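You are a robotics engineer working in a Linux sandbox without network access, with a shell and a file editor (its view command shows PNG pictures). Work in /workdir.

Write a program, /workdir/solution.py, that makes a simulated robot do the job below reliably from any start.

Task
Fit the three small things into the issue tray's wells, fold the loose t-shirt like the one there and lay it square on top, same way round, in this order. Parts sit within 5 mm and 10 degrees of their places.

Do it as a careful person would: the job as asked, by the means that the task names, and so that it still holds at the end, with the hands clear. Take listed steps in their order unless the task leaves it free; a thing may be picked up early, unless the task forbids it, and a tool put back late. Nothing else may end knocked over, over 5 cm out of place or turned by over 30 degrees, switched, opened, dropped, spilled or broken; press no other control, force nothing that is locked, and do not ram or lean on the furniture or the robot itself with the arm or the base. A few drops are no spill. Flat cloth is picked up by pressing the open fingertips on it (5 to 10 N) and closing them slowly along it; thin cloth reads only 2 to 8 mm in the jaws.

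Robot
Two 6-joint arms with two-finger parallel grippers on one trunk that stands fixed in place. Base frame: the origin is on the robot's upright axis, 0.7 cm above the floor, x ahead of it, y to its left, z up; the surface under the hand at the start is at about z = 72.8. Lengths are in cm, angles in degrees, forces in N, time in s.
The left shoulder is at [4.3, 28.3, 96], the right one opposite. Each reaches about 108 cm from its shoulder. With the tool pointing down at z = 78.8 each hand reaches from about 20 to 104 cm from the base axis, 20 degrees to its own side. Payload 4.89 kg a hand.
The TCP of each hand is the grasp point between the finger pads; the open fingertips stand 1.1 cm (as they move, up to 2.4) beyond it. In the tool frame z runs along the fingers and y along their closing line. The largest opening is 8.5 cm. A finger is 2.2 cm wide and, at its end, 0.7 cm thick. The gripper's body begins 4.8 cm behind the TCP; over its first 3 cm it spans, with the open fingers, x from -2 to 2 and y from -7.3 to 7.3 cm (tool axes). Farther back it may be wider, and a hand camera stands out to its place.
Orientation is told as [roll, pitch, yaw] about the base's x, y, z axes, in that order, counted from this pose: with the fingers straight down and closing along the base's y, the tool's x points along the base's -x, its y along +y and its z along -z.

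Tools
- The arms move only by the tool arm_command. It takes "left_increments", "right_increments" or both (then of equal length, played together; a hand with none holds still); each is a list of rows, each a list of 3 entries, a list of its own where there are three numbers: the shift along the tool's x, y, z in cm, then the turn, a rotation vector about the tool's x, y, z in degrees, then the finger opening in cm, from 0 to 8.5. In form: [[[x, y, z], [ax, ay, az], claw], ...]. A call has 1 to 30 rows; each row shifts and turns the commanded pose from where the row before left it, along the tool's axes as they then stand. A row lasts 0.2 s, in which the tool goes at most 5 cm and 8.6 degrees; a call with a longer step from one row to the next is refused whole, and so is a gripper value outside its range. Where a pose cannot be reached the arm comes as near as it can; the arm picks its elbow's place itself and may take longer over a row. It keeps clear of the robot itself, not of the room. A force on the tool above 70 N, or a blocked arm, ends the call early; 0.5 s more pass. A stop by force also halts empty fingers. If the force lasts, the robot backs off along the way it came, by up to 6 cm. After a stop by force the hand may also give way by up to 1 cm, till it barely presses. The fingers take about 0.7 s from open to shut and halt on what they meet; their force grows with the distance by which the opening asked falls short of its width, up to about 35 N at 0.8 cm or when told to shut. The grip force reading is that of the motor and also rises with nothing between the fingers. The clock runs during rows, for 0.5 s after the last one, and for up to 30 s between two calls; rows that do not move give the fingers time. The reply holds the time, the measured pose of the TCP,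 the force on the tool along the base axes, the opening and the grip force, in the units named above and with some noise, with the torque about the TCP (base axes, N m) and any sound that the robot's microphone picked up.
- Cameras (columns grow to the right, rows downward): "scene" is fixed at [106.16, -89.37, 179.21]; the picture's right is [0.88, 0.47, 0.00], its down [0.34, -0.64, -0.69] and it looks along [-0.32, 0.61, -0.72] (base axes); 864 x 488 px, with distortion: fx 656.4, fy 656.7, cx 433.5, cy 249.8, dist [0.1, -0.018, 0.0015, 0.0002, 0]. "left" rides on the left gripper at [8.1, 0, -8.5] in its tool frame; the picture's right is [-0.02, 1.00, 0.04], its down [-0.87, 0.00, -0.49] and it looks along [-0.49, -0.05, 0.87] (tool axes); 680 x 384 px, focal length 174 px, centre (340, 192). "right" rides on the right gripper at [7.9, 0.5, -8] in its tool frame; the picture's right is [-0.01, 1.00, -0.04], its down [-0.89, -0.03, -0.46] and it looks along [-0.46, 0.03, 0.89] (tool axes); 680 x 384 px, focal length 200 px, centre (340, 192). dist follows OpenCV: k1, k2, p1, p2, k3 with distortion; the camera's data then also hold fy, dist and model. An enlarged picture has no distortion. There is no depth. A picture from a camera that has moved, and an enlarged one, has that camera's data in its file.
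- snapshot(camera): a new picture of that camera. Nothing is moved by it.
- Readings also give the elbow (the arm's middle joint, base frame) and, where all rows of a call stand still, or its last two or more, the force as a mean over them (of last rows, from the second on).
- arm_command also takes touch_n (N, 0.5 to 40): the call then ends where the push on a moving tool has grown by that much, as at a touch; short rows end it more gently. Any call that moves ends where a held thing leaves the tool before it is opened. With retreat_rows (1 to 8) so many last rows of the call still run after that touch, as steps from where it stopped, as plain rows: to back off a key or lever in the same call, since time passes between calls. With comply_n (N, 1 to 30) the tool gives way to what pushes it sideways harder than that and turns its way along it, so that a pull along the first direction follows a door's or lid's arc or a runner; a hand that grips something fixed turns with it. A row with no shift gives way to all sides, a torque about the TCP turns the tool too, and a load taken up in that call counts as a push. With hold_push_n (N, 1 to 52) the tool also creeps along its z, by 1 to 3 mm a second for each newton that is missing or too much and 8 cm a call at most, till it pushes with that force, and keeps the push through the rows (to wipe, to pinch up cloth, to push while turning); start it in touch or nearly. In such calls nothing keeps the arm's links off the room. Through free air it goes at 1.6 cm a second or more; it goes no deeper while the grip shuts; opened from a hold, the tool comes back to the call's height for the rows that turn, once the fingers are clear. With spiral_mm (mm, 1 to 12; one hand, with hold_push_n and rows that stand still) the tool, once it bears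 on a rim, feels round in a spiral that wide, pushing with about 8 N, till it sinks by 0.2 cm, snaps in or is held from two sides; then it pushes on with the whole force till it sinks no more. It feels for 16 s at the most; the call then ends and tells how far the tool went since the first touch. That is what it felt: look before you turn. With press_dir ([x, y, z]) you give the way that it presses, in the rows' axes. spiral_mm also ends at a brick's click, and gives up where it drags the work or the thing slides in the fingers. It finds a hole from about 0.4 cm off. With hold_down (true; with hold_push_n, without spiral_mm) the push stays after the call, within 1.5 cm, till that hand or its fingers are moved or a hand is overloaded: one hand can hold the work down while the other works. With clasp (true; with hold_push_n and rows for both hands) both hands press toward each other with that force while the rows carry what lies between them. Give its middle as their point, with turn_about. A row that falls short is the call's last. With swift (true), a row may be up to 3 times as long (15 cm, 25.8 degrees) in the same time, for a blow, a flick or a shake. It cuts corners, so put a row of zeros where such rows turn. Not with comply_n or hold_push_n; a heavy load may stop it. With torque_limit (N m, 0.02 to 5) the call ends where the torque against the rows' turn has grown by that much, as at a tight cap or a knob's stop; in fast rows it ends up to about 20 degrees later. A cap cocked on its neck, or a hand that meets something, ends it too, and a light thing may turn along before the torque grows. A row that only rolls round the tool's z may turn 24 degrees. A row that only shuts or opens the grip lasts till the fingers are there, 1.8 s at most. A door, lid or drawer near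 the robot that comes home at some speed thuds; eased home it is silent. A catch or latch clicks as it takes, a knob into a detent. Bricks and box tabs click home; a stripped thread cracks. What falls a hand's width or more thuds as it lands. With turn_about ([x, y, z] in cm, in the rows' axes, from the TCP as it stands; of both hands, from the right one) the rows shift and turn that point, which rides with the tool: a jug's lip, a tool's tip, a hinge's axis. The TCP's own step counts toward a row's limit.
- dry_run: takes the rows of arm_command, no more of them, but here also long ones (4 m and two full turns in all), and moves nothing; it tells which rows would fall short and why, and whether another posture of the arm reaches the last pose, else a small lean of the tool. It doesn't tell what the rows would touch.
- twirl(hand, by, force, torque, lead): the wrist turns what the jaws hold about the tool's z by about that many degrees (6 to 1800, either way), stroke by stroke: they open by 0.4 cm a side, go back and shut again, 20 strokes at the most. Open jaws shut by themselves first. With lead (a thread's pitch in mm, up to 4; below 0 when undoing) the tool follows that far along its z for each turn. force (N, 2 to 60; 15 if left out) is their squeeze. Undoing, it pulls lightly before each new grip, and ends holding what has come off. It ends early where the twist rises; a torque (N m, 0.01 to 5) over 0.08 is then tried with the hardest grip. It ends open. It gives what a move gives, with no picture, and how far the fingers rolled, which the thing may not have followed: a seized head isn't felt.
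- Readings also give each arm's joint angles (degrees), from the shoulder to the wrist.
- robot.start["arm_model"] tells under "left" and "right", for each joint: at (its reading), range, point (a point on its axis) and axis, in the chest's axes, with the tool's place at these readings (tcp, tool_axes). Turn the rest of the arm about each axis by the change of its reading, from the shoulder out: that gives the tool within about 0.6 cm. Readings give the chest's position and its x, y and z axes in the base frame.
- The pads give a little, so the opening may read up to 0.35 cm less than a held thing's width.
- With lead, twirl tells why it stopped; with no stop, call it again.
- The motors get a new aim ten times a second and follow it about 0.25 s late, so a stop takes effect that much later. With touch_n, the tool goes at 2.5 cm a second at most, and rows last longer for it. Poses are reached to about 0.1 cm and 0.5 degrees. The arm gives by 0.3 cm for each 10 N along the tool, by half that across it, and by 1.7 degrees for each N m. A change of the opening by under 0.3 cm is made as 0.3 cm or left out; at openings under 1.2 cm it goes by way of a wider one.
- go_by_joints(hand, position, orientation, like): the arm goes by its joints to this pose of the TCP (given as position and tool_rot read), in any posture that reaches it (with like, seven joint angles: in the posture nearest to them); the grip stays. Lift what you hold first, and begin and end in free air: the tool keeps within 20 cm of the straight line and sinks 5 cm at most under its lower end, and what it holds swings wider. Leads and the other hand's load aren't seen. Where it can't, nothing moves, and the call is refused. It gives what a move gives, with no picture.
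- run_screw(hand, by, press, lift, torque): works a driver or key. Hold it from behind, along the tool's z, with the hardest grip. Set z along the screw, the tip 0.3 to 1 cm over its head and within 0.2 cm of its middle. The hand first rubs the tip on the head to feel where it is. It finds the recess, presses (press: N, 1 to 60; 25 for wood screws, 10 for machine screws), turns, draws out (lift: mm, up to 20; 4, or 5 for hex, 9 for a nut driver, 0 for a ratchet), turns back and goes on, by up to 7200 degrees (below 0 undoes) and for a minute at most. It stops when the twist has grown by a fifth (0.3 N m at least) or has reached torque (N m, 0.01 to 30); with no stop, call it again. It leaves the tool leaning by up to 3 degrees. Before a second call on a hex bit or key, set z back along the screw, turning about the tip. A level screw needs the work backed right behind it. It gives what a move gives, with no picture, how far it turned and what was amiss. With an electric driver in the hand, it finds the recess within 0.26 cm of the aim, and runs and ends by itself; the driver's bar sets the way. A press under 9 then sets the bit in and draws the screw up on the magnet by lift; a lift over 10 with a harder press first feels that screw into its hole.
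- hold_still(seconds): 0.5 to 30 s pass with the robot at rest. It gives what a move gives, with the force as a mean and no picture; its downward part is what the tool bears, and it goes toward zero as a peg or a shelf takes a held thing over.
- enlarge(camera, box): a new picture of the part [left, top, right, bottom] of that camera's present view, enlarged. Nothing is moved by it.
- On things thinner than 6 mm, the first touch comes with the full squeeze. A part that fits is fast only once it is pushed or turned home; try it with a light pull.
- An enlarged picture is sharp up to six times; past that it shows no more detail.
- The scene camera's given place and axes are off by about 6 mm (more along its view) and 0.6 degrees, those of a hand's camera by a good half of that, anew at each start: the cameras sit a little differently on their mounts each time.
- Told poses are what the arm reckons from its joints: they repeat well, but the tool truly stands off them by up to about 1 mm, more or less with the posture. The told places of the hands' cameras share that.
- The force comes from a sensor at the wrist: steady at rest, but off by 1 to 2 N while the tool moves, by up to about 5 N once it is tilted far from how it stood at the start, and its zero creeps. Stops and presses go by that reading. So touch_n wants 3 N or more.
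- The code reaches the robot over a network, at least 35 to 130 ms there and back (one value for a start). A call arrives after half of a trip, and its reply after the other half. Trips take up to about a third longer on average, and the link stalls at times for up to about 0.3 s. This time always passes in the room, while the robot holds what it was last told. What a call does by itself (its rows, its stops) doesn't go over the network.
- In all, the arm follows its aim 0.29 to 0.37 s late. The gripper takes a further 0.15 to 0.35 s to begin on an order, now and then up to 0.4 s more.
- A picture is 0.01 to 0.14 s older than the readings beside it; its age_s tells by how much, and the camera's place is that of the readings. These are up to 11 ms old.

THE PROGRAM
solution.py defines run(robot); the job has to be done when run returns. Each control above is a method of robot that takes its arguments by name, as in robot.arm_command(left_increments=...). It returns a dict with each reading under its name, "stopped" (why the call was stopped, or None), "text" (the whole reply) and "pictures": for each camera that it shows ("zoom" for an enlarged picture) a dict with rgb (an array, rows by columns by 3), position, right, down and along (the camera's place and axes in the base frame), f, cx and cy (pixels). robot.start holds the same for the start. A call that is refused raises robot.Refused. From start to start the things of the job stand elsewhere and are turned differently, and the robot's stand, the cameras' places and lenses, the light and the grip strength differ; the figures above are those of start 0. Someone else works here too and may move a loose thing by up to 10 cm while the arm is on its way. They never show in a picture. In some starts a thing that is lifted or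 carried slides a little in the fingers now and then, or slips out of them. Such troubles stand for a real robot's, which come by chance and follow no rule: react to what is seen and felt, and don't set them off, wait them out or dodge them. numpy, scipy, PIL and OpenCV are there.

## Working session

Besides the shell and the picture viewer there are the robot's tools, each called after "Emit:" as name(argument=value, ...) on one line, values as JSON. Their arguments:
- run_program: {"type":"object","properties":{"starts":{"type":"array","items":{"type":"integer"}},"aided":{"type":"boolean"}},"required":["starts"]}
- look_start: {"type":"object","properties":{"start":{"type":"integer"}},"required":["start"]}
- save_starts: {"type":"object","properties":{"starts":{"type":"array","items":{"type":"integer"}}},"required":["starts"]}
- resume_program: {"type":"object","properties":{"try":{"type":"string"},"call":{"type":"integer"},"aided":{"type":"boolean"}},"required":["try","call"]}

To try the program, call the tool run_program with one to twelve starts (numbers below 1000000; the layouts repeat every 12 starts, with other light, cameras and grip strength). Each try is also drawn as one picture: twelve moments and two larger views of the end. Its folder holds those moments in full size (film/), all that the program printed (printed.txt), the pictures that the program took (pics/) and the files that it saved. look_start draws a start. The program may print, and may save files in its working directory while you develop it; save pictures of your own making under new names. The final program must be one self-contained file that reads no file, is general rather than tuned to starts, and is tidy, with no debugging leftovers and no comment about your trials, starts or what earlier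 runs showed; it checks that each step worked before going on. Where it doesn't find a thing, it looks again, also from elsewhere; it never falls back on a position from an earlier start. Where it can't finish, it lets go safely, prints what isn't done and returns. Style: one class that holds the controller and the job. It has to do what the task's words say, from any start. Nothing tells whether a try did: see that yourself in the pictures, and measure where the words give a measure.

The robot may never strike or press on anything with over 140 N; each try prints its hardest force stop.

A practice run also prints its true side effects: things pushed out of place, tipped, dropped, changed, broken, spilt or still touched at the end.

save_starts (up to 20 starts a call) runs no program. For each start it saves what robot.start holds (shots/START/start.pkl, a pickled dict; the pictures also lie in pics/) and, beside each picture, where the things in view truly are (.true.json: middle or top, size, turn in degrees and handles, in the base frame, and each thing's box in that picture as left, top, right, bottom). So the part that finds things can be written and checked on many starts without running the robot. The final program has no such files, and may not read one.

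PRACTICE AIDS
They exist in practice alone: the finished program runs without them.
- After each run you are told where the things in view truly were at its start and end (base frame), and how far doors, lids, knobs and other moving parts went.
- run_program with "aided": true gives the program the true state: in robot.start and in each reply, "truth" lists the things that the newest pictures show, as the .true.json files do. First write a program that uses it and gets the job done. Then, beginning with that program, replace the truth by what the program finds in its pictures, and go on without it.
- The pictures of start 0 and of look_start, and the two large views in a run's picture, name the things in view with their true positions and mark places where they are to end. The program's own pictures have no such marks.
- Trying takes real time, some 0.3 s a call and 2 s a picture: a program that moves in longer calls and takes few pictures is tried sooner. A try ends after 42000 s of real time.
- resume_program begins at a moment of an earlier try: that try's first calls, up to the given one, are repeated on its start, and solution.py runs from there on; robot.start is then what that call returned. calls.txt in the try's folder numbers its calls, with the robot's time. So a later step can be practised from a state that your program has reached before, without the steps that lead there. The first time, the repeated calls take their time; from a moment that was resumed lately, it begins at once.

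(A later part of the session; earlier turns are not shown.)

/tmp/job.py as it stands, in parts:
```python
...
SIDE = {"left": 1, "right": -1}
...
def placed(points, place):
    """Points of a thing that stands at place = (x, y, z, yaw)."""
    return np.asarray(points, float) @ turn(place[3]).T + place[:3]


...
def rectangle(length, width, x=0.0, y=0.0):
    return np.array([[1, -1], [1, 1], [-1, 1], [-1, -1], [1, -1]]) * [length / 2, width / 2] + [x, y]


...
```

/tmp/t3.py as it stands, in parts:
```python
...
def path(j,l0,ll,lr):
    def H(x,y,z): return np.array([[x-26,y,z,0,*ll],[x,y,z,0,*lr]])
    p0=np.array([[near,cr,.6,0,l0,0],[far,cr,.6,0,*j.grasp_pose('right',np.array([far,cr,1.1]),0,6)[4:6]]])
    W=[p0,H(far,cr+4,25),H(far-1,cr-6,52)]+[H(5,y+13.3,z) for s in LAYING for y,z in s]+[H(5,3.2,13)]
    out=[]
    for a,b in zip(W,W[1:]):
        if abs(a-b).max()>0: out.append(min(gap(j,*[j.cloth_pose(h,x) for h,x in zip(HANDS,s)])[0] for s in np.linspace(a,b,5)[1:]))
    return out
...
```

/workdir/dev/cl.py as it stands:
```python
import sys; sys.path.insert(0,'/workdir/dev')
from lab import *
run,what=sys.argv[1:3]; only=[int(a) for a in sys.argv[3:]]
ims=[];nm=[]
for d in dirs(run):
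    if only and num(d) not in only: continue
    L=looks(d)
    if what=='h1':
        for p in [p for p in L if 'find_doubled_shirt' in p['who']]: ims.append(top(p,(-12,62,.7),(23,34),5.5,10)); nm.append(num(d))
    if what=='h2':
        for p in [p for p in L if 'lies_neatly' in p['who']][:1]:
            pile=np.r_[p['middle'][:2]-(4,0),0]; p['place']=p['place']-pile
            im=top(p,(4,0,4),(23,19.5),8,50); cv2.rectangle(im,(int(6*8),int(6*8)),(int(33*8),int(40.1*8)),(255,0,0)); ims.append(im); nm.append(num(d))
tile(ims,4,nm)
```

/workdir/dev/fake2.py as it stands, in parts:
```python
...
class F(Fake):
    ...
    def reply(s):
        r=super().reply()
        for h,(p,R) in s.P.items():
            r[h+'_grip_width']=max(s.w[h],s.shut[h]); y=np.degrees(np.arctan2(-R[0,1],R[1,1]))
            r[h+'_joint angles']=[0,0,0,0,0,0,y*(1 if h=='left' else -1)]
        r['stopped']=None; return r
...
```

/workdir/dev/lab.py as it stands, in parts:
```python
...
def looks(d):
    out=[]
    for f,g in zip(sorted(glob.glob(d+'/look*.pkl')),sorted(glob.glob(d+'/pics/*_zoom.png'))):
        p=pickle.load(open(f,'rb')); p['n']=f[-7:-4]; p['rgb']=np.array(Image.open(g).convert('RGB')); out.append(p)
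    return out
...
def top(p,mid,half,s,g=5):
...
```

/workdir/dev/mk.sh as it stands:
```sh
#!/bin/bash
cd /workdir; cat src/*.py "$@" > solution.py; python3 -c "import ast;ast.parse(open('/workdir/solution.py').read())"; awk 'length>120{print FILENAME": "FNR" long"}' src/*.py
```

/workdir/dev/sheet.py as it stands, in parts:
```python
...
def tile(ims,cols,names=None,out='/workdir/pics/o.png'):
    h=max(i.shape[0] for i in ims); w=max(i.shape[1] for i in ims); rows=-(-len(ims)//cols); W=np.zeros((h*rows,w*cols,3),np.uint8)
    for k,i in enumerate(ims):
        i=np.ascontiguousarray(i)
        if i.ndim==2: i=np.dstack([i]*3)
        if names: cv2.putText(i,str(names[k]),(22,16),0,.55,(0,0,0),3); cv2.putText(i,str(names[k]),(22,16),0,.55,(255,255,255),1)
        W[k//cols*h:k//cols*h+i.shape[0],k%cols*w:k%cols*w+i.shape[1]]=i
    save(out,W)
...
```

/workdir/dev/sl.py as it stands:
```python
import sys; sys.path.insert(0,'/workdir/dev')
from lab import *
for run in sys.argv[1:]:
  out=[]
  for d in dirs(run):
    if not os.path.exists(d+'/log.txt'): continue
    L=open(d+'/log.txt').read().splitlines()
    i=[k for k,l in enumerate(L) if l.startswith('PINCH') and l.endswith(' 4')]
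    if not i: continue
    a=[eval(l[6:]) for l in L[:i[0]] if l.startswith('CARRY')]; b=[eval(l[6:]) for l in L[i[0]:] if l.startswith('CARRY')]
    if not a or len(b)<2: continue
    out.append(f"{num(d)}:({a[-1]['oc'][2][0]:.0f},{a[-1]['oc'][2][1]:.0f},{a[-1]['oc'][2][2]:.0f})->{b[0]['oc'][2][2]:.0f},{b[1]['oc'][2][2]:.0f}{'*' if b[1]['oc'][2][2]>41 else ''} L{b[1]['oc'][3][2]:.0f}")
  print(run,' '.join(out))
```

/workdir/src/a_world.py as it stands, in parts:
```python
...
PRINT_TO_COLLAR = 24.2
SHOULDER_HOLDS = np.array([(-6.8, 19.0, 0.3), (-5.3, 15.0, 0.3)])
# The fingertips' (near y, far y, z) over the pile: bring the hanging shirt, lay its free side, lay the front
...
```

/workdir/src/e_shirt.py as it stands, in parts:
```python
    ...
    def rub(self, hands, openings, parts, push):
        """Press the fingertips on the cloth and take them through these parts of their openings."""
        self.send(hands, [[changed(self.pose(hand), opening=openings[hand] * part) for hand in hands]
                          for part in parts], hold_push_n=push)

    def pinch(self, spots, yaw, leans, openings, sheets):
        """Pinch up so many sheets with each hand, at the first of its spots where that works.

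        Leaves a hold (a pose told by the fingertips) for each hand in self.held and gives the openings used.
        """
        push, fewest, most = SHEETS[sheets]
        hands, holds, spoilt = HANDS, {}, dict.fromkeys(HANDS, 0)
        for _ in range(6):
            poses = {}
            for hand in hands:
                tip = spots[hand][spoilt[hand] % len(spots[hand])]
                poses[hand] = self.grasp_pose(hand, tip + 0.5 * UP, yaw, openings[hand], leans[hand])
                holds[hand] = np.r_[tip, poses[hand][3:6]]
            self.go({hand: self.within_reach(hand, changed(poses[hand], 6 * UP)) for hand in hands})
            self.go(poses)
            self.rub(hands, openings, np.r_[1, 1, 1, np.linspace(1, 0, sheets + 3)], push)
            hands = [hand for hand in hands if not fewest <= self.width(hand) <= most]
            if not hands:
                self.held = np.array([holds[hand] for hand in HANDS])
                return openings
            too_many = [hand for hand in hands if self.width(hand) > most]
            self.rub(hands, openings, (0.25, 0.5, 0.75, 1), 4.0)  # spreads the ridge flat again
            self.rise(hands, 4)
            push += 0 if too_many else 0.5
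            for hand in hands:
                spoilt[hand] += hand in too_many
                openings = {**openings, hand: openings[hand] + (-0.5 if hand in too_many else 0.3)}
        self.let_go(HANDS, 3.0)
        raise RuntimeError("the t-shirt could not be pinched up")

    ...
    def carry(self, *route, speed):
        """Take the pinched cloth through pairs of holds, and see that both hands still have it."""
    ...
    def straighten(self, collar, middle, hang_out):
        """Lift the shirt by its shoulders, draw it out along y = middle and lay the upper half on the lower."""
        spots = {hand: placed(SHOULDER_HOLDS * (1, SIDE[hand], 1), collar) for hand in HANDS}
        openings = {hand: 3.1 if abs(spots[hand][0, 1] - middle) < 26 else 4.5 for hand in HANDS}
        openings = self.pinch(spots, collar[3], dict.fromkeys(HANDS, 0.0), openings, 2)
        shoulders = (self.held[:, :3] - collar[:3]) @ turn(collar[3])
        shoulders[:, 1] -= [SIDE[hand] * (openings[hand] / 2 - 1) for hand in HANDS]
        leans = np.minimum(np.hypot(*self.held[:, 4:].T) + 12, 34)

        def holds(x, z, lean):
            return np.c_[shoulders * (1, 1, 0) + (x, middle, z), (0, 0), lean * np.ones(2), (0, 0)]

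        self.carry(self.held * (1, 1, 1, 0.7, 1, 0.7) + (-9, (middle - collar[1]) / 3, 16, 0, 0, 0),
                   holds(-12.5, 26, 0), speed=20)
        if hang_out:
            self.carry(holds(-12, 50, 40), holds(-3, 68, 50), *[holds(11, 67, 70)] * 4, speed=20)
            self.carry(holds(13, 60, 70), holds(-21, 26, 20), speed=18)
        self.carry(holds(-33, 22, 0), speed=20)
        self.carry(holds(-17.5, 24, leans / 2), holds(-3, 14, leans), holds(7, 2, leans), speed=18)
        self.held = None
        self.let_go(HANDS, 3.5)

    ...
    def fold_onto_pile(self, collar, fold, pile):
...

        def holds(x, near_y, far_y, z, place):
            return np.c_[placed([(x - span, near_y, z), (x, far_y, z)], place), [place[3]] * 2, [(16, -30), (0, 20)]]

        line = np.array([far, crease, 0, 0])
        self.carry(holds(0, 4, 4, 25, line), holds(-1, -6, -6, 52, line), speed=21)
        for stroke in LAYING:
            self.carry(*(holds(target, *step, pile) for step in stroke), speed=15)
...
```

Emit:
resume_program(try="023_start113", call=112, aided=true)

```text
start 113: the program ran to its end; ended at 219 s after 15 calls; force stops 0; side effects: steward base was pushed out of place; staff pile was pushed out of place; picture: runs/028_start113/film.png
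truly, at the start (base frame, cm): log book middle [65.9, 7.2, 74.6], turned -101.0 degrees; earpiece case middle [82.2, -30.7, 74.9], turned -97.0 degrees; torch middle [89.7, -25.3, 78.3], turned -100.0 degrees; yellow t-shirt middle [85.1, 3.6, 74.2], its own corners (two of the hem, then the upper outer ends) [[110.1, 28.0, 73.9], [102.6, -21.2, 73.9], [67.2, -30.8, 74.0], [104.1, 30.8, 74.0]], the middle of its top edge [97.0, -7.1, 74.3], 61% lying open; issue tray middle [80.8, -54.5, 74.8], turned -99.0 degrees; folded yellow t-shirt middle [85.4, -55.2, 75.0]
truly, at the end (base frame, cm): log book middle [52.2, -26.8, 75.2], turned -98.0 degrees; earpiece case middle [50.6, -37.8, 75.5], turned -97.0 degrees; torch middle [49.2, -47.7, 78.9], turned -98.0 degrees; yellow t-shirt middle [74.6, -40.8, 77.5], its own corners (two of the hem, then the upper outer ends) [[90.4, -43.2, 76.1], [90.4, -49.6, 76.2], [70.4, -46.1, 77.6], [79.3, -46.6, 76.7]], the middle of its top edge [91.4, -41.4, 77.7], 27% lying open; folded yellow t-shirt middle [76.7, -40.3, 75.0]; issue tray middle [72.1, -39.6, 74.8], turned -98.0 degrees
slack -7.1; wag slack -7.2; wag taut -4.7; True
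LAY end [[-12.2, -11.5], [19.3, -12.6], [17.2, 14.7], [-13.3, 12.5]] [19.0, 1.0] [18.3, -1.0] 8.2
```

Emit:
resume_program(try="023_start109", call=107, aided=true)

```text
start 109: the program ran to its end; ended at 213 s after 15 calls; force stops 0; side effects: steward base was pushed out of place; staff pile was pushed out of place; picture: runs/029_start109/film.png
truly, at the start (base frame, cm): log book middle [65.4, 26.2, 75.1], turned -97.0 degrees; earpiece case middle [93.4, -15.5, 75.4], turned -85.0 degrees; torch middle [80.3, -20.1, 78.8], turned -106.0 degrees; yellow t-shirt middle [84.3, 16.3, 74.7], its own corners (two of the hem, then the upper outer ends) [[106.5, 43.3, 74.4], [104.5, -6.4, 74.4], [70.4, -19.9, 74.5], [100.2, 45.5, 74.5]], the middle of its top edge [97.3, 7.1, 74.8], 61% lying open; issue tray middle [86.6, -41.9, 75.3], turned -92.0 degrees; folded yellow t-shirt middle [91.2, -42.1, 75.5]
truly, at the end (base frame, cm): log book middle [54.6, -17.5, 75.7], turned -91.0 degrees; earpiece case middle [54.5, -28.7, 76.0], turned -94.0 degrees; torch middle [54.2, -38.6, 79.4], turned -105.0 degrees; yellow t-shirt middle [79.1, -28.4, 78.0], its own corners (two of the hem, then the upper outer ends) [[94.7, -30.5, 76.7], [95.1, -32.5, 76.7], [81.7, -21.4, 78.0], [85.8, -33.2, 76.6]], the middle of its top edge [95.9, -29.3, 78.1], 25% lying open; folded yellow t-shirt middle [80.6, -28.2, 75.5]; issue tray middle [76.0, -28.1, 75.3], turned -91.0 degrees
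slack -5.2; wag slack -6.7; wag taut -18.3; True
LAY end [[-12.8, -11.9], [18.9, -12.8], [18.9, 12.3], [-12.5, 12.0]] [19.6, -0.8] [18.4, -2.0] 7.1
```

```bash
cd /workdir; cat > dev/cm.py <<'E'
import sys; sys.path.insert(0,'/workdir/dev')
from lab import *
ims=[];nm=[]
for a in sys.argv[1:]:
  for d in sorted(glob.glob(f'/workdir/runs/{a}*'),key=num):
    for p in [p for p in looks(d) if 'lies_neatly' in p['who']][:1]:
        pile=np.r_[p['middle'][:2]-(4,0),0]; p['place']=p['place']-pile
        im=top(p,(4,0,4),(23,19.5),10,50); cv2.rectangle(im,(60,60),(330,401),(255,0,0)); ims.append(im); nm.append(d[-12:])
tile(ims,3 if len(ims)<7 else 4,nm)
E
python3 dev/cm.py 023_start118 023_start113 023_start109 027 028 029
```

```text
(no output)
```

View /workdir/pics/o.png

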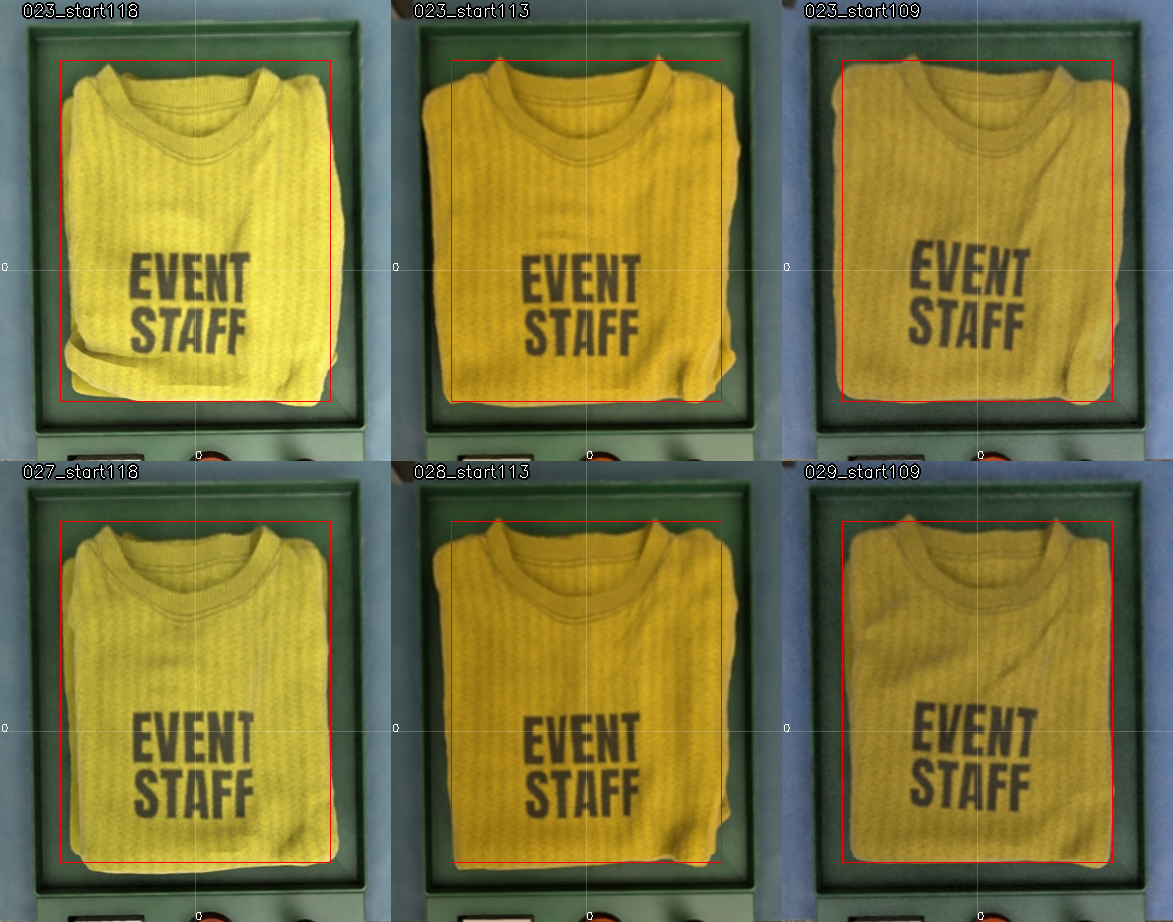

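```bash
cd /workdir; cat dev/ed.py; python3 - <<'E'
import re
def sub(f,a,b):
    t=open(f).read(); assert t.count(a)==1,(f,a,t.count(a)); open(f,'w').write(t.replace(a,b))
sub('src/a_world.py','SHOULDER_HOLDS = np.array([(-6.8, 19.0, 0.3), (-5.3, 15.0, 0.3)])',
 'SHOULDER_HOLDS = {"left": [(-6.8, 19.0, 0.3), (-5.3, 15.0, 0.3)], "right": [(-6.8, -19.0, 0.3), (-7.5, -20.5, 0.3)]}')
f='src/e_shirt.py'
sub(f,'placed(SHOULDER_HOLDS * (1, SIDE[hand], 1), collar)','placed(SHOULDER_HOLDS[hand], collar)')
sub(f,'''np.linspace(1, 0, sheets + 3)], push)
''','''np.linspace(1, 0, sheets + 3)], push)
            if self.reply["stopped"]:
                self.rub(hands, openings, (0, 0), push)
''')
sub(f,'''        def holds(x, near_y, far_y, z, place):
            return np.c_[placed([(x - span, near_y, z), (x, far_y, z)], place), [place[3]] * 2, [(16, -30), (0, 20)]]

        line = np.array([far, crease, 0, 0])
        self.carry(holds(0, 4, 4, 25, line), holds(-1, -6, -6, 52, line), speed=21)
''','''        def holds(x, near_y, far_y, z, place, slack=0):
            tips = placed([(x - span + slack / 2, near_y, z), (x - slack / 2, far_y, z)], place)
            return np.c_[tips, [place[3]] * 2, [(16, -30), (0, 20)]]

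        line = np.array([far, crease, 0, 0])
        self.carry(holds(0, 4, 4, 25, line), holds(-1, -6, -6, 52, line), speed=21)
        for slack in (9, 0):  # shakes out a sleeve that is caught between the halves
            self.carry(*(holds(-1, y, y, 52, line, slack) for y in [-6] + [-1.7, -6] * 3), speed=22)
''')
E
dev/mk.sh dev/log.py; for n in 0 2 5 10 11; do python3 dev/fake2.py $n; done
```

```text
def sub(f,*pairs):
    p='/workdir/'+f; s=open(p).read()
    for a,b in zip(pairs[::2],pairs[1::2]):
        assert s.count(a)==1,(f,s.count(a),a); s=s.replace(a,b)
    open(p,'w').write(s)
def between(f,a,b,new):
    p='/workdir/'+f; s=open(p).read(); i=s.index(a); j=s.index(b,i) if b else len(s); open(p,'w').write(s[:i]+new+s[j:])
0 t 544.8
(7.3, 'w3', 'cam', [-23.0, 44.0, 55.0])
2 t 505.6
(5.3, 'cam', 'elbow', [-23.0, 11.0, 47.0])
5 t 508.8
(4.9, 'cam', 'elbow', [-23.0, 11.0, 49.0])
10 t 538.4
(7.2, 'w3', 'cam', [-23.0, 44.0, 55.0])
11 t 494.4
(5.0, 'w3', 'w2', [-26.0, 49.0, 3.0])
```

Emit:
run_program(starts=[120,121,122,123,124,125,126,127,128,129,130,131], aided=true)

```text
start 120: the program ran to its end; ended at 302 s after 184 calls; force stops 0; side effects: none; picture: runs/030_start120/film.png
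truly, at the start (base frame, cm): log book middle [69.2, 30.0, 73.7], turned -82.0 degrees; earpiece case middle [94.9, -23.9, 74.0], turned -130.0 degrees; torch middle [85.1, -25.2, 77.5], turned -109.0 degrees; yellow t-shirt middle [86.3, 11.0, 73.3], its own corners (two of the hem, then the upper outer ends) [[110.0, 36.6, 73.0], [105.1, -12.9, 73.0], [70.3, -24.4, 73.1], [103.9, 39.1, 73.1]], the middle of its top edge [98.7, 1.0, 73.4], 61% lying open; issue tray middle [85.1, -47.3, 73.9], turned -96.0 degrees
truly, at the end (base frame, cm): log book middle [64.7, -35.3, 74.3], turned -96.0 degrees; earpiece case middle [63.6, -46.3, 74.6], turned -95.0 degrees; torch middle [62.6, -56.3, 78.1], turned -109.0 degrees; yellow t-shirt middle [87.8, -47.5, 76.4], its own corners (two of the hem, then the upper outer ends) [[103.3, -49.9, 75.3], [102.6, -52.4, 75.3], [92.3, -40.7, 76.1], [91.1, -53.6, 75.2]], the middle of its top edge [104.9, -49.0, 76.3], 26% lying open; issue tray middle [85.1, -47.4, 73.9], turned -96.0 degrees; folded yellow t-shirt middle [89.7, -47.8, 74.1]

start 121: the program ran to its end; ended at 261 s after 161 calls; force stops 0; side effects: none; picture: runs/030_start121/film.png
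truly, at the start (base frame, cm): log book middle [65.4, 26.2, 75.1], turned -97.0 degrees; earpiece case middle [93.4, -15.4, 75.4], turned -85.0 degrees; torch middle [80.3, -20.1, 78.8], turned -106.0 degrees; yellow t-shirt middle [84.3, 16.4, 74.7], its own corners (two of the hem, then the upper outer ends) [[106.5, 43.4, 74.4], [104.5, -6.3, 74.4], [70.5, -19.8, 74.5], [100.2, 45.5, 74.5]], the middle of its top edge [97.3, 7.1, 74.8], 61% lying open; issue tray middle [86.6, -41.9, 75.3], turned -92.0 degrees
truly, at the end (base frame, cm): log book middle [65.5, -30.8, 75.7], turned -92.0 degrees; earpiece case middle [65.0, -41.9, 76.0], turned -94.0 degrees; torch middle [64.7, -51.8, 79.4], turned -106.0 degrees; yellow t-shirt middle [89.1, -41.9, 77.9], its own corners (two of the hem, then the upper outer ends) [[103.9, -44.4, 76.7], [104.9, -46.7, 76.7], [92.8, -34.7, 78.1], [94.7, -45.7, 76.7]], the middle of its top edge [106.0, -43.0, 77.6], 25% lying open; issue tray middle [86.5, -41.7, 75.3], turned -92.0 degrees; folded yellow t-shirt middle [91.2, -41.8, 75.5]

start 122: the program ran to its end; ended at 258 s after 157 calls; force stops 0; side effects: none; picture: runs/030_start122/film.png
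truly, at the start (base frame, cm): log book middle [66.8, 20.0, 74.4], turned -89.0 degrees; earpiece case middle [89.8, -24.7, 74.7], turned -105.0 degrees; torch middle [82.9, -30.4, 78.1], turned -94.0 degrees; yellow t-shirt middle [85.5, 6.5, 73.9], its own corners (two of the hem, then the upper outer ends) [[110.6, 30.8, 73.7], [103.0, -18.4, 73.7], [67.6, -27.9, 73.8], [104.6, 33.6, 73.8]], the middle of its top edge [97.4, -4.2, 74.1], 61% lying open; issue tray middle [81.1, -51.7, 74.6], turned -99.0 degrees; folded yellow t-shirt middle [85.7, -52.3, 74.8]
truly, at the end (base frame, cm): log book middle [61.3, -38.4, 75.0], turned -99.0 degrees; earpiece case middle [59.5, -49.3, 75.3], turned -98.0 degrees; torch middle [58.1, -59.1, 78.7], turned -94.0 degrees; yellow t-shirt middle [83.5, -52.1, 76.9], its own corners (two of the hem, then the upper outer ends) [[99.3, -54.3, 76.0], [98.3, -59.0, 76.0], [88.3, -45.6, 76.7], [86.4, -58.8, 75.9]], the middle of its top edge [99.9, -53.8, 77.1], 25% lying open; issue tray middle [81.1, -51.5, 74.6], turned -99.0 degrees; folded yellow t-shirt middle [85.7, -52.2, 74.8]

start 123: the program ran to its end; ended at 258 s after 152 calls; force stops 0; side effects: none; picture: runs/030_start123/film.png
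truly, at the start (base frame, cm): log book middle [70.0, 30.8, 74.4], turned -92.0 degrees; earpiece case middle [93.0, -20.7, 74.7], turned -58.0 degrees; torch middle [85.4, -22.4, 78.1], turned -106.0 degrees; yellow t-shirt middle [86.6, 10.9, 73.9], its own corners (two of the hem, then the upper outer ends) [[109.6, 37.2, 73.7], [106.1, -12.4, 73.7], [71.6, -24.8, 73.8], [103.4, 39.5, 73.8]], the middle of its top edge [99.3, 1.2, 74.1], 61% lying open; issue tray middle [87.0, -47.4, 74.6], turned -94.0 degrees
truly, at the end (base frame, cm): log book middle [66.1, -35.7, 75.0], turned -94.0 degrees; earpiece case middle [65.5, -46.9, 75.3], turned -96.0 degrees; torch middle [64.7, -56.8, 78.7], turned -106.0 degrees; yellow t-shirt middle [89.9, -47.9, 76.9], its own corners (two of the hem, then the upper outer ends) [[104.4, -49.8, 76.0], [104.7, -52.8, 76.0], [94.0, -41.2, 76.8], [95.5, -53.5, 75.9]], the middle of its top edge [106.9, -49.5, 76.5], 27% lying open; issue tray middle [87.0, -47.4, 74.6], turned -94.0 degrees; folded yellow t-shirt middle [91.6, -47.7, 74.8]; new speaker middle [80.2, 53.2, 74.1], turned -141.0 degrees

start 124: the program ran to its end; ended at 288 s after 182 calls; force stops 0; side effects: none; picture: runs/030_start124/film.png
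truly, at the start (base frame, cm): log book middle [65.4, 29.3, 73.5], turned -78.0 degrees; earpiece case middle [95.2, -19.6, 73.8], turned -79.0 degrees; torch middle [86.1, -20.9, 77.3], turned -125.0 degrees; yellow t-shirt middle [85.5, 14.5, 73.1], its own corners (two of the hem, then the upper outer ends) [[107.2, 41.9, 72.8], [106.1, -7.8, 72.8], [72.2, -21.9, 72.9], [100.9, 43.9, 72.9]], the middle of its top edge [98.6, 5.5, 73.2], 61% lying open; issue tray middle [88.7, -43.6, 73.7], turned -91.0 degrees; folded yellow t-shirt middle [93.3, -43.7, 74.0]
truly, at the end (base frame, cm): log book middle [67.3, -33.1, 74.1], turned -91.0 degrees; earpiece case middle [67.3, -43.9, 74.4], turned -91.0 degrees; torch middle [67.1, -53.9, 77.9], turned -107.0 degrees; yellow t-shirt middle [92.1, -43.4, 76.0], its own corners (two of the hem, then the upper outer ends) [[109.3, -40.8, 75.1], [108.2, -46.7, 75.1], [96.2, -37.2, 75.9], [97.1, -48.5, 75.1]], the middle of its top edge [108.9, -43.8, 75.8], 27% lying open; issue tray middle [88.7, -43.5, 73.7], turned -91.0 degrees; folded yellow t-shirt middle [93.4, -43.6, 74.0]

start 125: the program ran to its end; ended at 262 s after 161 calls; force stops 0; side effects: none; picture: runs/030_start125/film.png
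truly, at the start (base frame, cm): log book middle [65.9, 7.2, 74.6], turned -101.0 degrees; earpiece case middle [82.2, -30.7, 74.9], turned -97.0 degrees; torch middle [89.7, -25.3, 78.3], turned -100.0 degrees; yellow t-shirt middle [85.1, 3.6, 74.2], its own corners (two of the hem, then the upper outer ends) [[110.1, 28.0, 73.9], [102.6, -21.2, 73.9], [67.2, -30.8, 74.0], [104.1, 30.8, 74.0]], the middle of its top edge [97.0, -7.1, 74.3], 61% lying open; issue tray middle [80.8, -54.5, 74.8], turned -99.0 degrees; folded yellow t-shirt middle [85.4, -55.2, 75.0]
truly, at the end (base frame, cm): log book middle [61.1, -41.4, 75.2], turned -100.0 degrees; earpiece case middle [59.4, -52.3, 75.5], turned -99.0 degrees; torch middle [57.8, -62.1, 78.9], turned -100.0 degrees; yellow t-shirt middle [84.1, -55.2, 77.1], its own corners (two of the hem, then the upper outer ends) [[100.3, -57.1, 76.2], [99.7, -61.2, 76.2], [89.1, -48.9, 77.2], [89.6, -61.9, 76.1]], the middle of its top edge [101.1, -58.1, 77.5], 28% lying open; issue tray middle [80.8, -54.5, 74.8], turned -99.0 degrees; folded yellow t-shirt middle [85.4, -55.2, 75.0]

start 126: the program ran to its end; ended at 251 s after 152 calls; force stops 0; side effects: none; picture: runs/030_start126/film.png
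truly, at the start (base frame, cm): log book middle [66.4, 18.5, 73.7], turned -77.0 degrees; earpiece case middle [87.8, -23.5, 74.0], turned -66.0 degrees; torch middle [93.2, -14.6, 77.4], turned -78.0 degrees; yellow t-shirt middle [85.9, 11.2, 73.2], its own corners (two of the hem, then the upper outer ends) [[108.6, 37.7, 72.9], [105.7, -11.9, 72.9], [71.3, -24.8, 73.0], [102.4, 40.0, 73.0]], the middle of its top edge [98.7, 1.6, 73.4], 61% lying open; issue tray middle [87.0, -47.1, 73.9], turned -93.0 degrees; folded yellow t-shirt middle [91.6, -47.4, 74.1]
truly, at the end (base frame, cm): log book middle [65.8, -35.5, 74.3], turned -94.0 degrees; earpiece case middle [65.1, -46.5, 74.6], turned -92.0 degrees; torch middle [64.4, -56.5, 78.0], turned -79.0 degrees; yellow t-shirt middle [89.2, -47.2, 76.5], its own corners (two of the hem, then the upper outer ends) [[102.5, -51.6, 75.3], [105.6, -53.8, 75.3], [93.6, -41.1, 76.4], [94.9, -52.7, 75.2]], the middle of its top edge [106.1, -47.6, 75.3], 26% lying open; issue tray middle [86.6, -47.0, 73.9], turned -94.0 degrees; folded yellow t-shirt middle [91.2, -47.3, 74.1]

start 127: the program ran to its end; ended at 242 s after 152 calls; force stops 0; side effects: none; picture: runs/030_start127/film.png
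truly, at the start (base frame, cm): log book middle [69.7, 28.1, 75.2], turned -89.0 degrees; earpiece case middle [92.0, -15.0, 75.5], turned -90.0 degrees; torch middle [85.8, -22.8, 79.0], turned -71.0 degrees; yellow t-shirt middle [85.8, 12.8, 74.8], its own corners (two of the hem, then the upper outer ends) [[108.4, 39.4, 74.5], [105.6, -10.3, 74.5], [71.3, -23.2, 74.6], [102.2, 41.6, 74.6]], the middle of its top edge [98.6, 3.3, 74.9], 61% lying open; issue tray middle [87.0, -45.5, 75.4], turned -93.0 degrees
truly, at the end (base frame, cm): log book middle [65.9, -34.3, 75.8], turned -93.0 degrees; earpiece case middle [65.4, -45.3, 76.1], turned -90.0 degrees; torch middle [64.8, -55.3, 79.6], turned -71.0 degrees; yellow t-shirt middle [89.2, -45.6, 78.0], its own corners (two of the hem, then the upper outer ends) [[104.5, -47.0, 76.8], [104.5, -48.8, 76.8], [94.5, -41.2, 78.4], [94.0, -50.0, 76.8]], the middle of its top edge [105.4, -45.5, 77.9], 26% lying open; issue tray middle [86.9, -45.5, 75.4], turned -93.0 degrees; folded yellow t-shirt middle [91.5, -45.7, 75.6]

start 128: the program ran to its end; ended at 269 s after 172 calls; force stops 0; side effects: none; picture: runs/030_start128/film.png
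truly, at the start (base frame, cm): log book middle [66.2, 16.4, 74.5], turned -117.0 degrees; earpiece case middle [83.2, -26.8, 74.8], turned -80.0 degrees; torch middle [91.2, -20.8, 78.2], turned -84.0 degrees; yellow t-shirt middle [84.6, 6.1, 74.0], its own corners (two of the hem, then the upper outer ends) [[108.9, 31.3, 73.7], [102.9, -18.1, 73.7], [67.9, -28.9, 73.9], [102.8, 33.9, 73.9]], the middle of its top edge [96.8, -4.2, 74.2], 61% lying open; issue tray middle [82.2, -52.1, 74.7], turned -97.0 degrees; folded yellow t-shirt middle [86.8, -52.6, 74.9]
truly, at the end (base frame, cm): log book middle [61.8, -39.8, 75.1], turned -97.0 degrees; earpiece case middle [60.6, -50.7, 75.4], turned -97.0 degrees; torch middle [59.5, -60.3, 78.8], turned -84.0 degrees; yellow t-shirt middle [85.4, -52.7, 77.0], its own corners (two of the hem, then the upper outer ends) [[100.7, -55.8, 76.1], [101.2, -63.8, 76.0], [88.5, -46.1, 76.8], [90.6, -60.8, 76.0]], the middle of its top edge [101.7, -55.0, 77.1], 26% lying open; issue tray middle [82.1, -52.2, 74.7], turned -97.0 degrees; folded yellow t-shirt middle [86.7, -52.7, 74.9]

start 129: the program ran to its end; ended at 262 s after 161 calls; force stops 0; side effects: none; picture: runs/030_start129/film.png
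truly, at the start (base frame, cm): log book middle [69.5, 24.8, 74.1], turned -126.0 degrees; earpiece case middle [94.9, -26.3, 74.4], turned -85.0 degrees; torch middle [85.6, -25.4, 77.8], turned -62.0 degrees; yellow t-shirt middle [87.0, 9.9, 73.6], its own corners (two of the hem, then the upper outer ends) [[111.1, 35.1, 73.3], [105.4, -14.3, 73.3], [70.4, -25.2, 73.4], [105.0, 37.7, 73.4]], the middle of its top edge [99.2, -0.4, 73.8], 61% lying open; issue tray middle [84.8, -48.4, 74.3], turned -97.0 degrees; folded yellow t-shirt middle [89.4, -48.9, 74.5]
truly, at the end (base frame, cm): log book middle [64.6, -36.1, 74.7], turned -97.0 degrees; earpiece case middle [63.2, -46.9, 75.0], turned -99.0 degrees; torch middle [62.0, -56.8, 78.4], turned -63.0 degrees; yellow t-shirt middle [87.5, -48.8, 76.7], its own corners (two of the hem, then the upper outer ends) [[102.7, -50.4, 75.7], [100.7, -51.9, 76.4], [92.2, -41.8, 76.4], [92.2, -51.5, 75.5]], the middle of its top edge [104.5, -50.4, 75.7], 26% lying open; issue tray middle [84.8, -48.3, 74.3], turned -96.0 degrees; folded yellow t-shirt middle [89.4, -48.8, 74.5]

start 130: the program ran to its end; ended at 282 s after 171 calls; force stops 0; side effects: none; picture: runs/030_start130/film.png
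truly, at the start (base frame, cm): log book middle [67.1, 31.0, 73.8], turned -67.0 degrees; earpiece case middle [91.8, -23.4, 74.1], turned -97.0 degrees; torch middle [92.1, -15.6, 77.5], turned -111.0 degrees; yellow t-shirt middle [85.5, 12.1, 73.3], its own corners (two of the hem, then the upper outer ends) [[108.2, 38.7, 73.0], [105.2, -11.0, 73.0], [70.8, -23.7, 73.2], [102.0, 40.9, 73.2]], the middle of its top edge [98.3, 2.6, 73.5], 61% lying open; issue tray middle [86.4, -46.1, 74.0], turned -94.0 degrees; folded yellow t-shirt middle [91.0, -46.4, 74.2]
truly, at the end (base frame, cm): log book middle [65.4, -34.6, 74.4], turned -93.0 degrees; earpiece case middle [64.9, -45.6, 74.7], turned -91.0 degrees; torch middle [64.5, -55.7, 78.1], turned -112.0 degrees; yellow t-shirt middle [89.9, -46.5, 76.3], its own corners (two of the hem, then the upper outer ends) [[106.0, -47.3, 75.4], [106.9, -52.9, 75.3], [92.4, -39.5, 76.1], [95.9, -53.0, 75.3]], the middle of its top edge [106.4, -48.4, 77.1], 27% lying open; issue tray middle [86.4, -46.0, 74.0], turned -93.0 degrees; folded yellow t-shirt middle [91.0, -46.3, 74.2]

start 131: the program ran to its end; ended at 243 s after 152 calls; force stops 0; side effects: none; picture: runs/030_start131/film.png
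truly, at the start (base frame, cm): log book middle [63.8, 29.1, 74.6], turned -67.0 degrees; earpiece case middle [91.1, -9.7, 74.9], turned -97.0 degrees; torch middle [83.7, -13.4, 78.4], turned -67.0 degrees; yellow t-shirt middle [83.7, 21.4, 74.2], its own corners (two of the hem, then the upper outer ends) [[103.5, 50.1, 73.9], [105.7, 0.4, 73.9], [72.8, -15.9, 74.0], [97.1, 51.7, 74.0]], the middle of its top edge [97.4, 13.2, 74.3], 61% lying open
truly, at the end (base frame, cm): log book middle [68.6, -27.4, 75.2], turned -88.0 degrees; earpiece case middle [69.0, -38.4, 75.5], turned -86.0 degrees; torch middle [69.6, -48.4, 79.0], turned -67.0 degrees; yellow t-shirt middle [93.6, -36.5, 77.3], its own corners (two of the hem, then the upper outer ends) [[108.7, -38.3, 76.2], [108.4, -40.1, 76.4], [96.3, -29.9, 77.2], [99.9, -39.7, 76.1]], the middle of its top edge [110.7, -36.6, 77.0], 26% lying open; issue tray middle [90.6, -36.5, 74.8], turned -88.0 degrees; folded yellow t-shirt middle [95.2, -36.3, 75.0]
```

```bash
cd /workdir; python3 dev/sl.py 030; tail -qn1 runs/030_*/printed.txt; grep -h "Stopped\|done\|STOP" runs/030_*/log.txt | grep -v "touch\|push" | cut -c1-200; python3 dev/cl.py 030 h2
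```

```text
030 120:(-13,43,0)->32,31 L7 121:(-14,43,1)->32,32 L7 122:(-13,42,0)->33,32 L6 123:(-14,42,1)->33,32 L6 124:(-14,45,1)->32,32 L7 125:(-11,43,0)->33,32 L6 126:(-14,46,0)->33,32 L6 127:(-13,43,1)->34,34 L7 128:(-14,35,0)->33,32 L6 129:(-12,45,0)->33,31 L6 130:(-13,42,0)->33,32 L7 131:(-14,41,1)->32,32 L8
#50 [66s t=71.2] seat>bring_to_well>lower n=8 | r [-21.5, 9.4, 3.9, 90.3, 0.3, 18.1] F[0.2, -0.7, 0.6] w5.0 STOP stopped in row 8 (right hand): the force on the tool changed by as much as was asked; t
The job is done.
#50 [79s t=72.3] seat>bring_to_well>lower n=8 | r [-21.5, 10.1, 3.8, 90.1, -0.0, 0.3] F[-0.2, 0.4, 0.6] w4.99 STOP stopped in row 8 (right hand): the force on the tool changed by as much as was asked;
#70 [107s t=99.4] seat>bring_to_well>lower n=8 | r [-21.6, -1.0, 3.8, 12.5, 2.0, 0.4] F[0.1, 0.0, 0.7] w5.28 STOP stopped in row 8 (right hand): the force on the tool changed by as much as was asked; 
The job is done.
The job is done.
#50 [73s t=80.0] seat>bring_to_well>lower n=8 | r [-21.5, 9.3, 4.0, 89.5, 0.2, 18.6] F[0.0, 0.4, 1.8] w5.0 STOP stopped in row 8 (right hand): the force on the tool changed by as much as was asked; th
#70 [106s t=109.3] seat>bring_to_well>lower n=8 | r [-21.5, -1.0, 3.7, -17.6, 0.1, -0.0] F[0.3, -0.6, 1.1] w5.28 STOP stopped in row 8 (right hand): the force on the tool changed by as much as was ask
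The job is done.
#26 [30s t=33.4] work>seat>bring_to_well n=14 | r [-7.5, 14.9, 12.4, 16.5, 0.5, 0.1] F[-0.6, -0.6, 0.0] w1.72 STOP stopped in row 5 (right hand): the held thing left the tool; the commanded pose is no
#70 [88s t=93.6] seat>bring_to_well>lower n=8 | r [-21.3, 9.9, 4.3, 90.2, -0.3, 7.6] F[-1.2, -3.7, -1.4] w5.0 STOP stopped in row 8 (right hand): the force on the tool changed by as much as was asked;
#91 [124s t=125.9] seat>bring_to_well>lower n=8 | r [-21.5, -0.8, 3.8, 4.0, 2.6, 0.1] F[-0.4, -0.3, -0.3] w5.4 STOP stopped in row 8 (right hand): the force on the tool changed by as much as was asked
The job is done.
#50 [120s t=76.2] seat>bring_to_well>lower n=8 | r [-21.5, 10.0, 4.1, 89.9, 0.1, -1.1] F[0.2, 0.2, -0.9] w4.99 STOP stopped in row 8 (right hand): the force on the tool changed by as much as was asked
The job is done.
The job is done.
#50 [124s t=71.8] seat>bring_to_well>lower n=8 | r [-21.5, 9.5, 4.0, 89.9, 0.0, 13.2] F[-0.2, 0.5, 1.7] w4.99 STOP stopped in row 8 (right hand): the force on the tool changed by as much as was asked;
#70 [155s t=99.3] seat>bring_to_well>lower n=8 | r [-21.5, -1.0, 3.7, 18.6, -0.4, -0.0] F[-0.1, 0.2, 1.2] w5.24 STOP stopped in row 8 (right hand): the force on the tool changed by as much as was aske
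The job is done.
#48 [58s t=64.5] work>seat>bring_to_well n=20 | r [-23.5, 57.5, 7.7, 72.8, 0.0, -0.2] F[-0.3, 0.5, -0.4] w4.05 STOP stopped in row 5 (right hand): the held thing left the tool; the commanded pose is n
The job is done.
#28 [39s t=40.1] seat>bring_to_well>lower n=8 | r [-21.5, -11.0, 8.3, 18.9, 0.1, 0.0] F[0.3, -0.1, 1.3] w2.59 STOP stopped in row 8 (right hand): the force on the tool changed by as much as was asked;
#50 [71s t=71.6] seat>bring_to_well>lower n=8 | r [-21.4, 9.8, 4.0, 89.5, 0.0, 4.1] F[-0.2, 0.5, 0.5] w4.99 STOP stopped in row 8 (right hand): the force on the tool changed by as much as was asked; t
The job is done.
#50 [72s t=76.5] seat>bring_to_well>lower n=8 | r [-21.5, 8.9, 4.6, 89.7, 0.1, 25.6] F[1.5, -0.2, -0.3] w5.06 STOP stopped in row 8 (right hand): the force on the tool changed by as much as was asked;
The job is done.
#50 [78s t=74.3] seat>bring_to_well>lower n=8 | r [-21.5, 9.8, 3.9, 89.9, 0.0, 4.8] F[-0.4, -0.2, -0.1] w5.0 STOP stopped in row 8 (right hand): the force on the tool changed by as much as was asked; 
The job is done.
```

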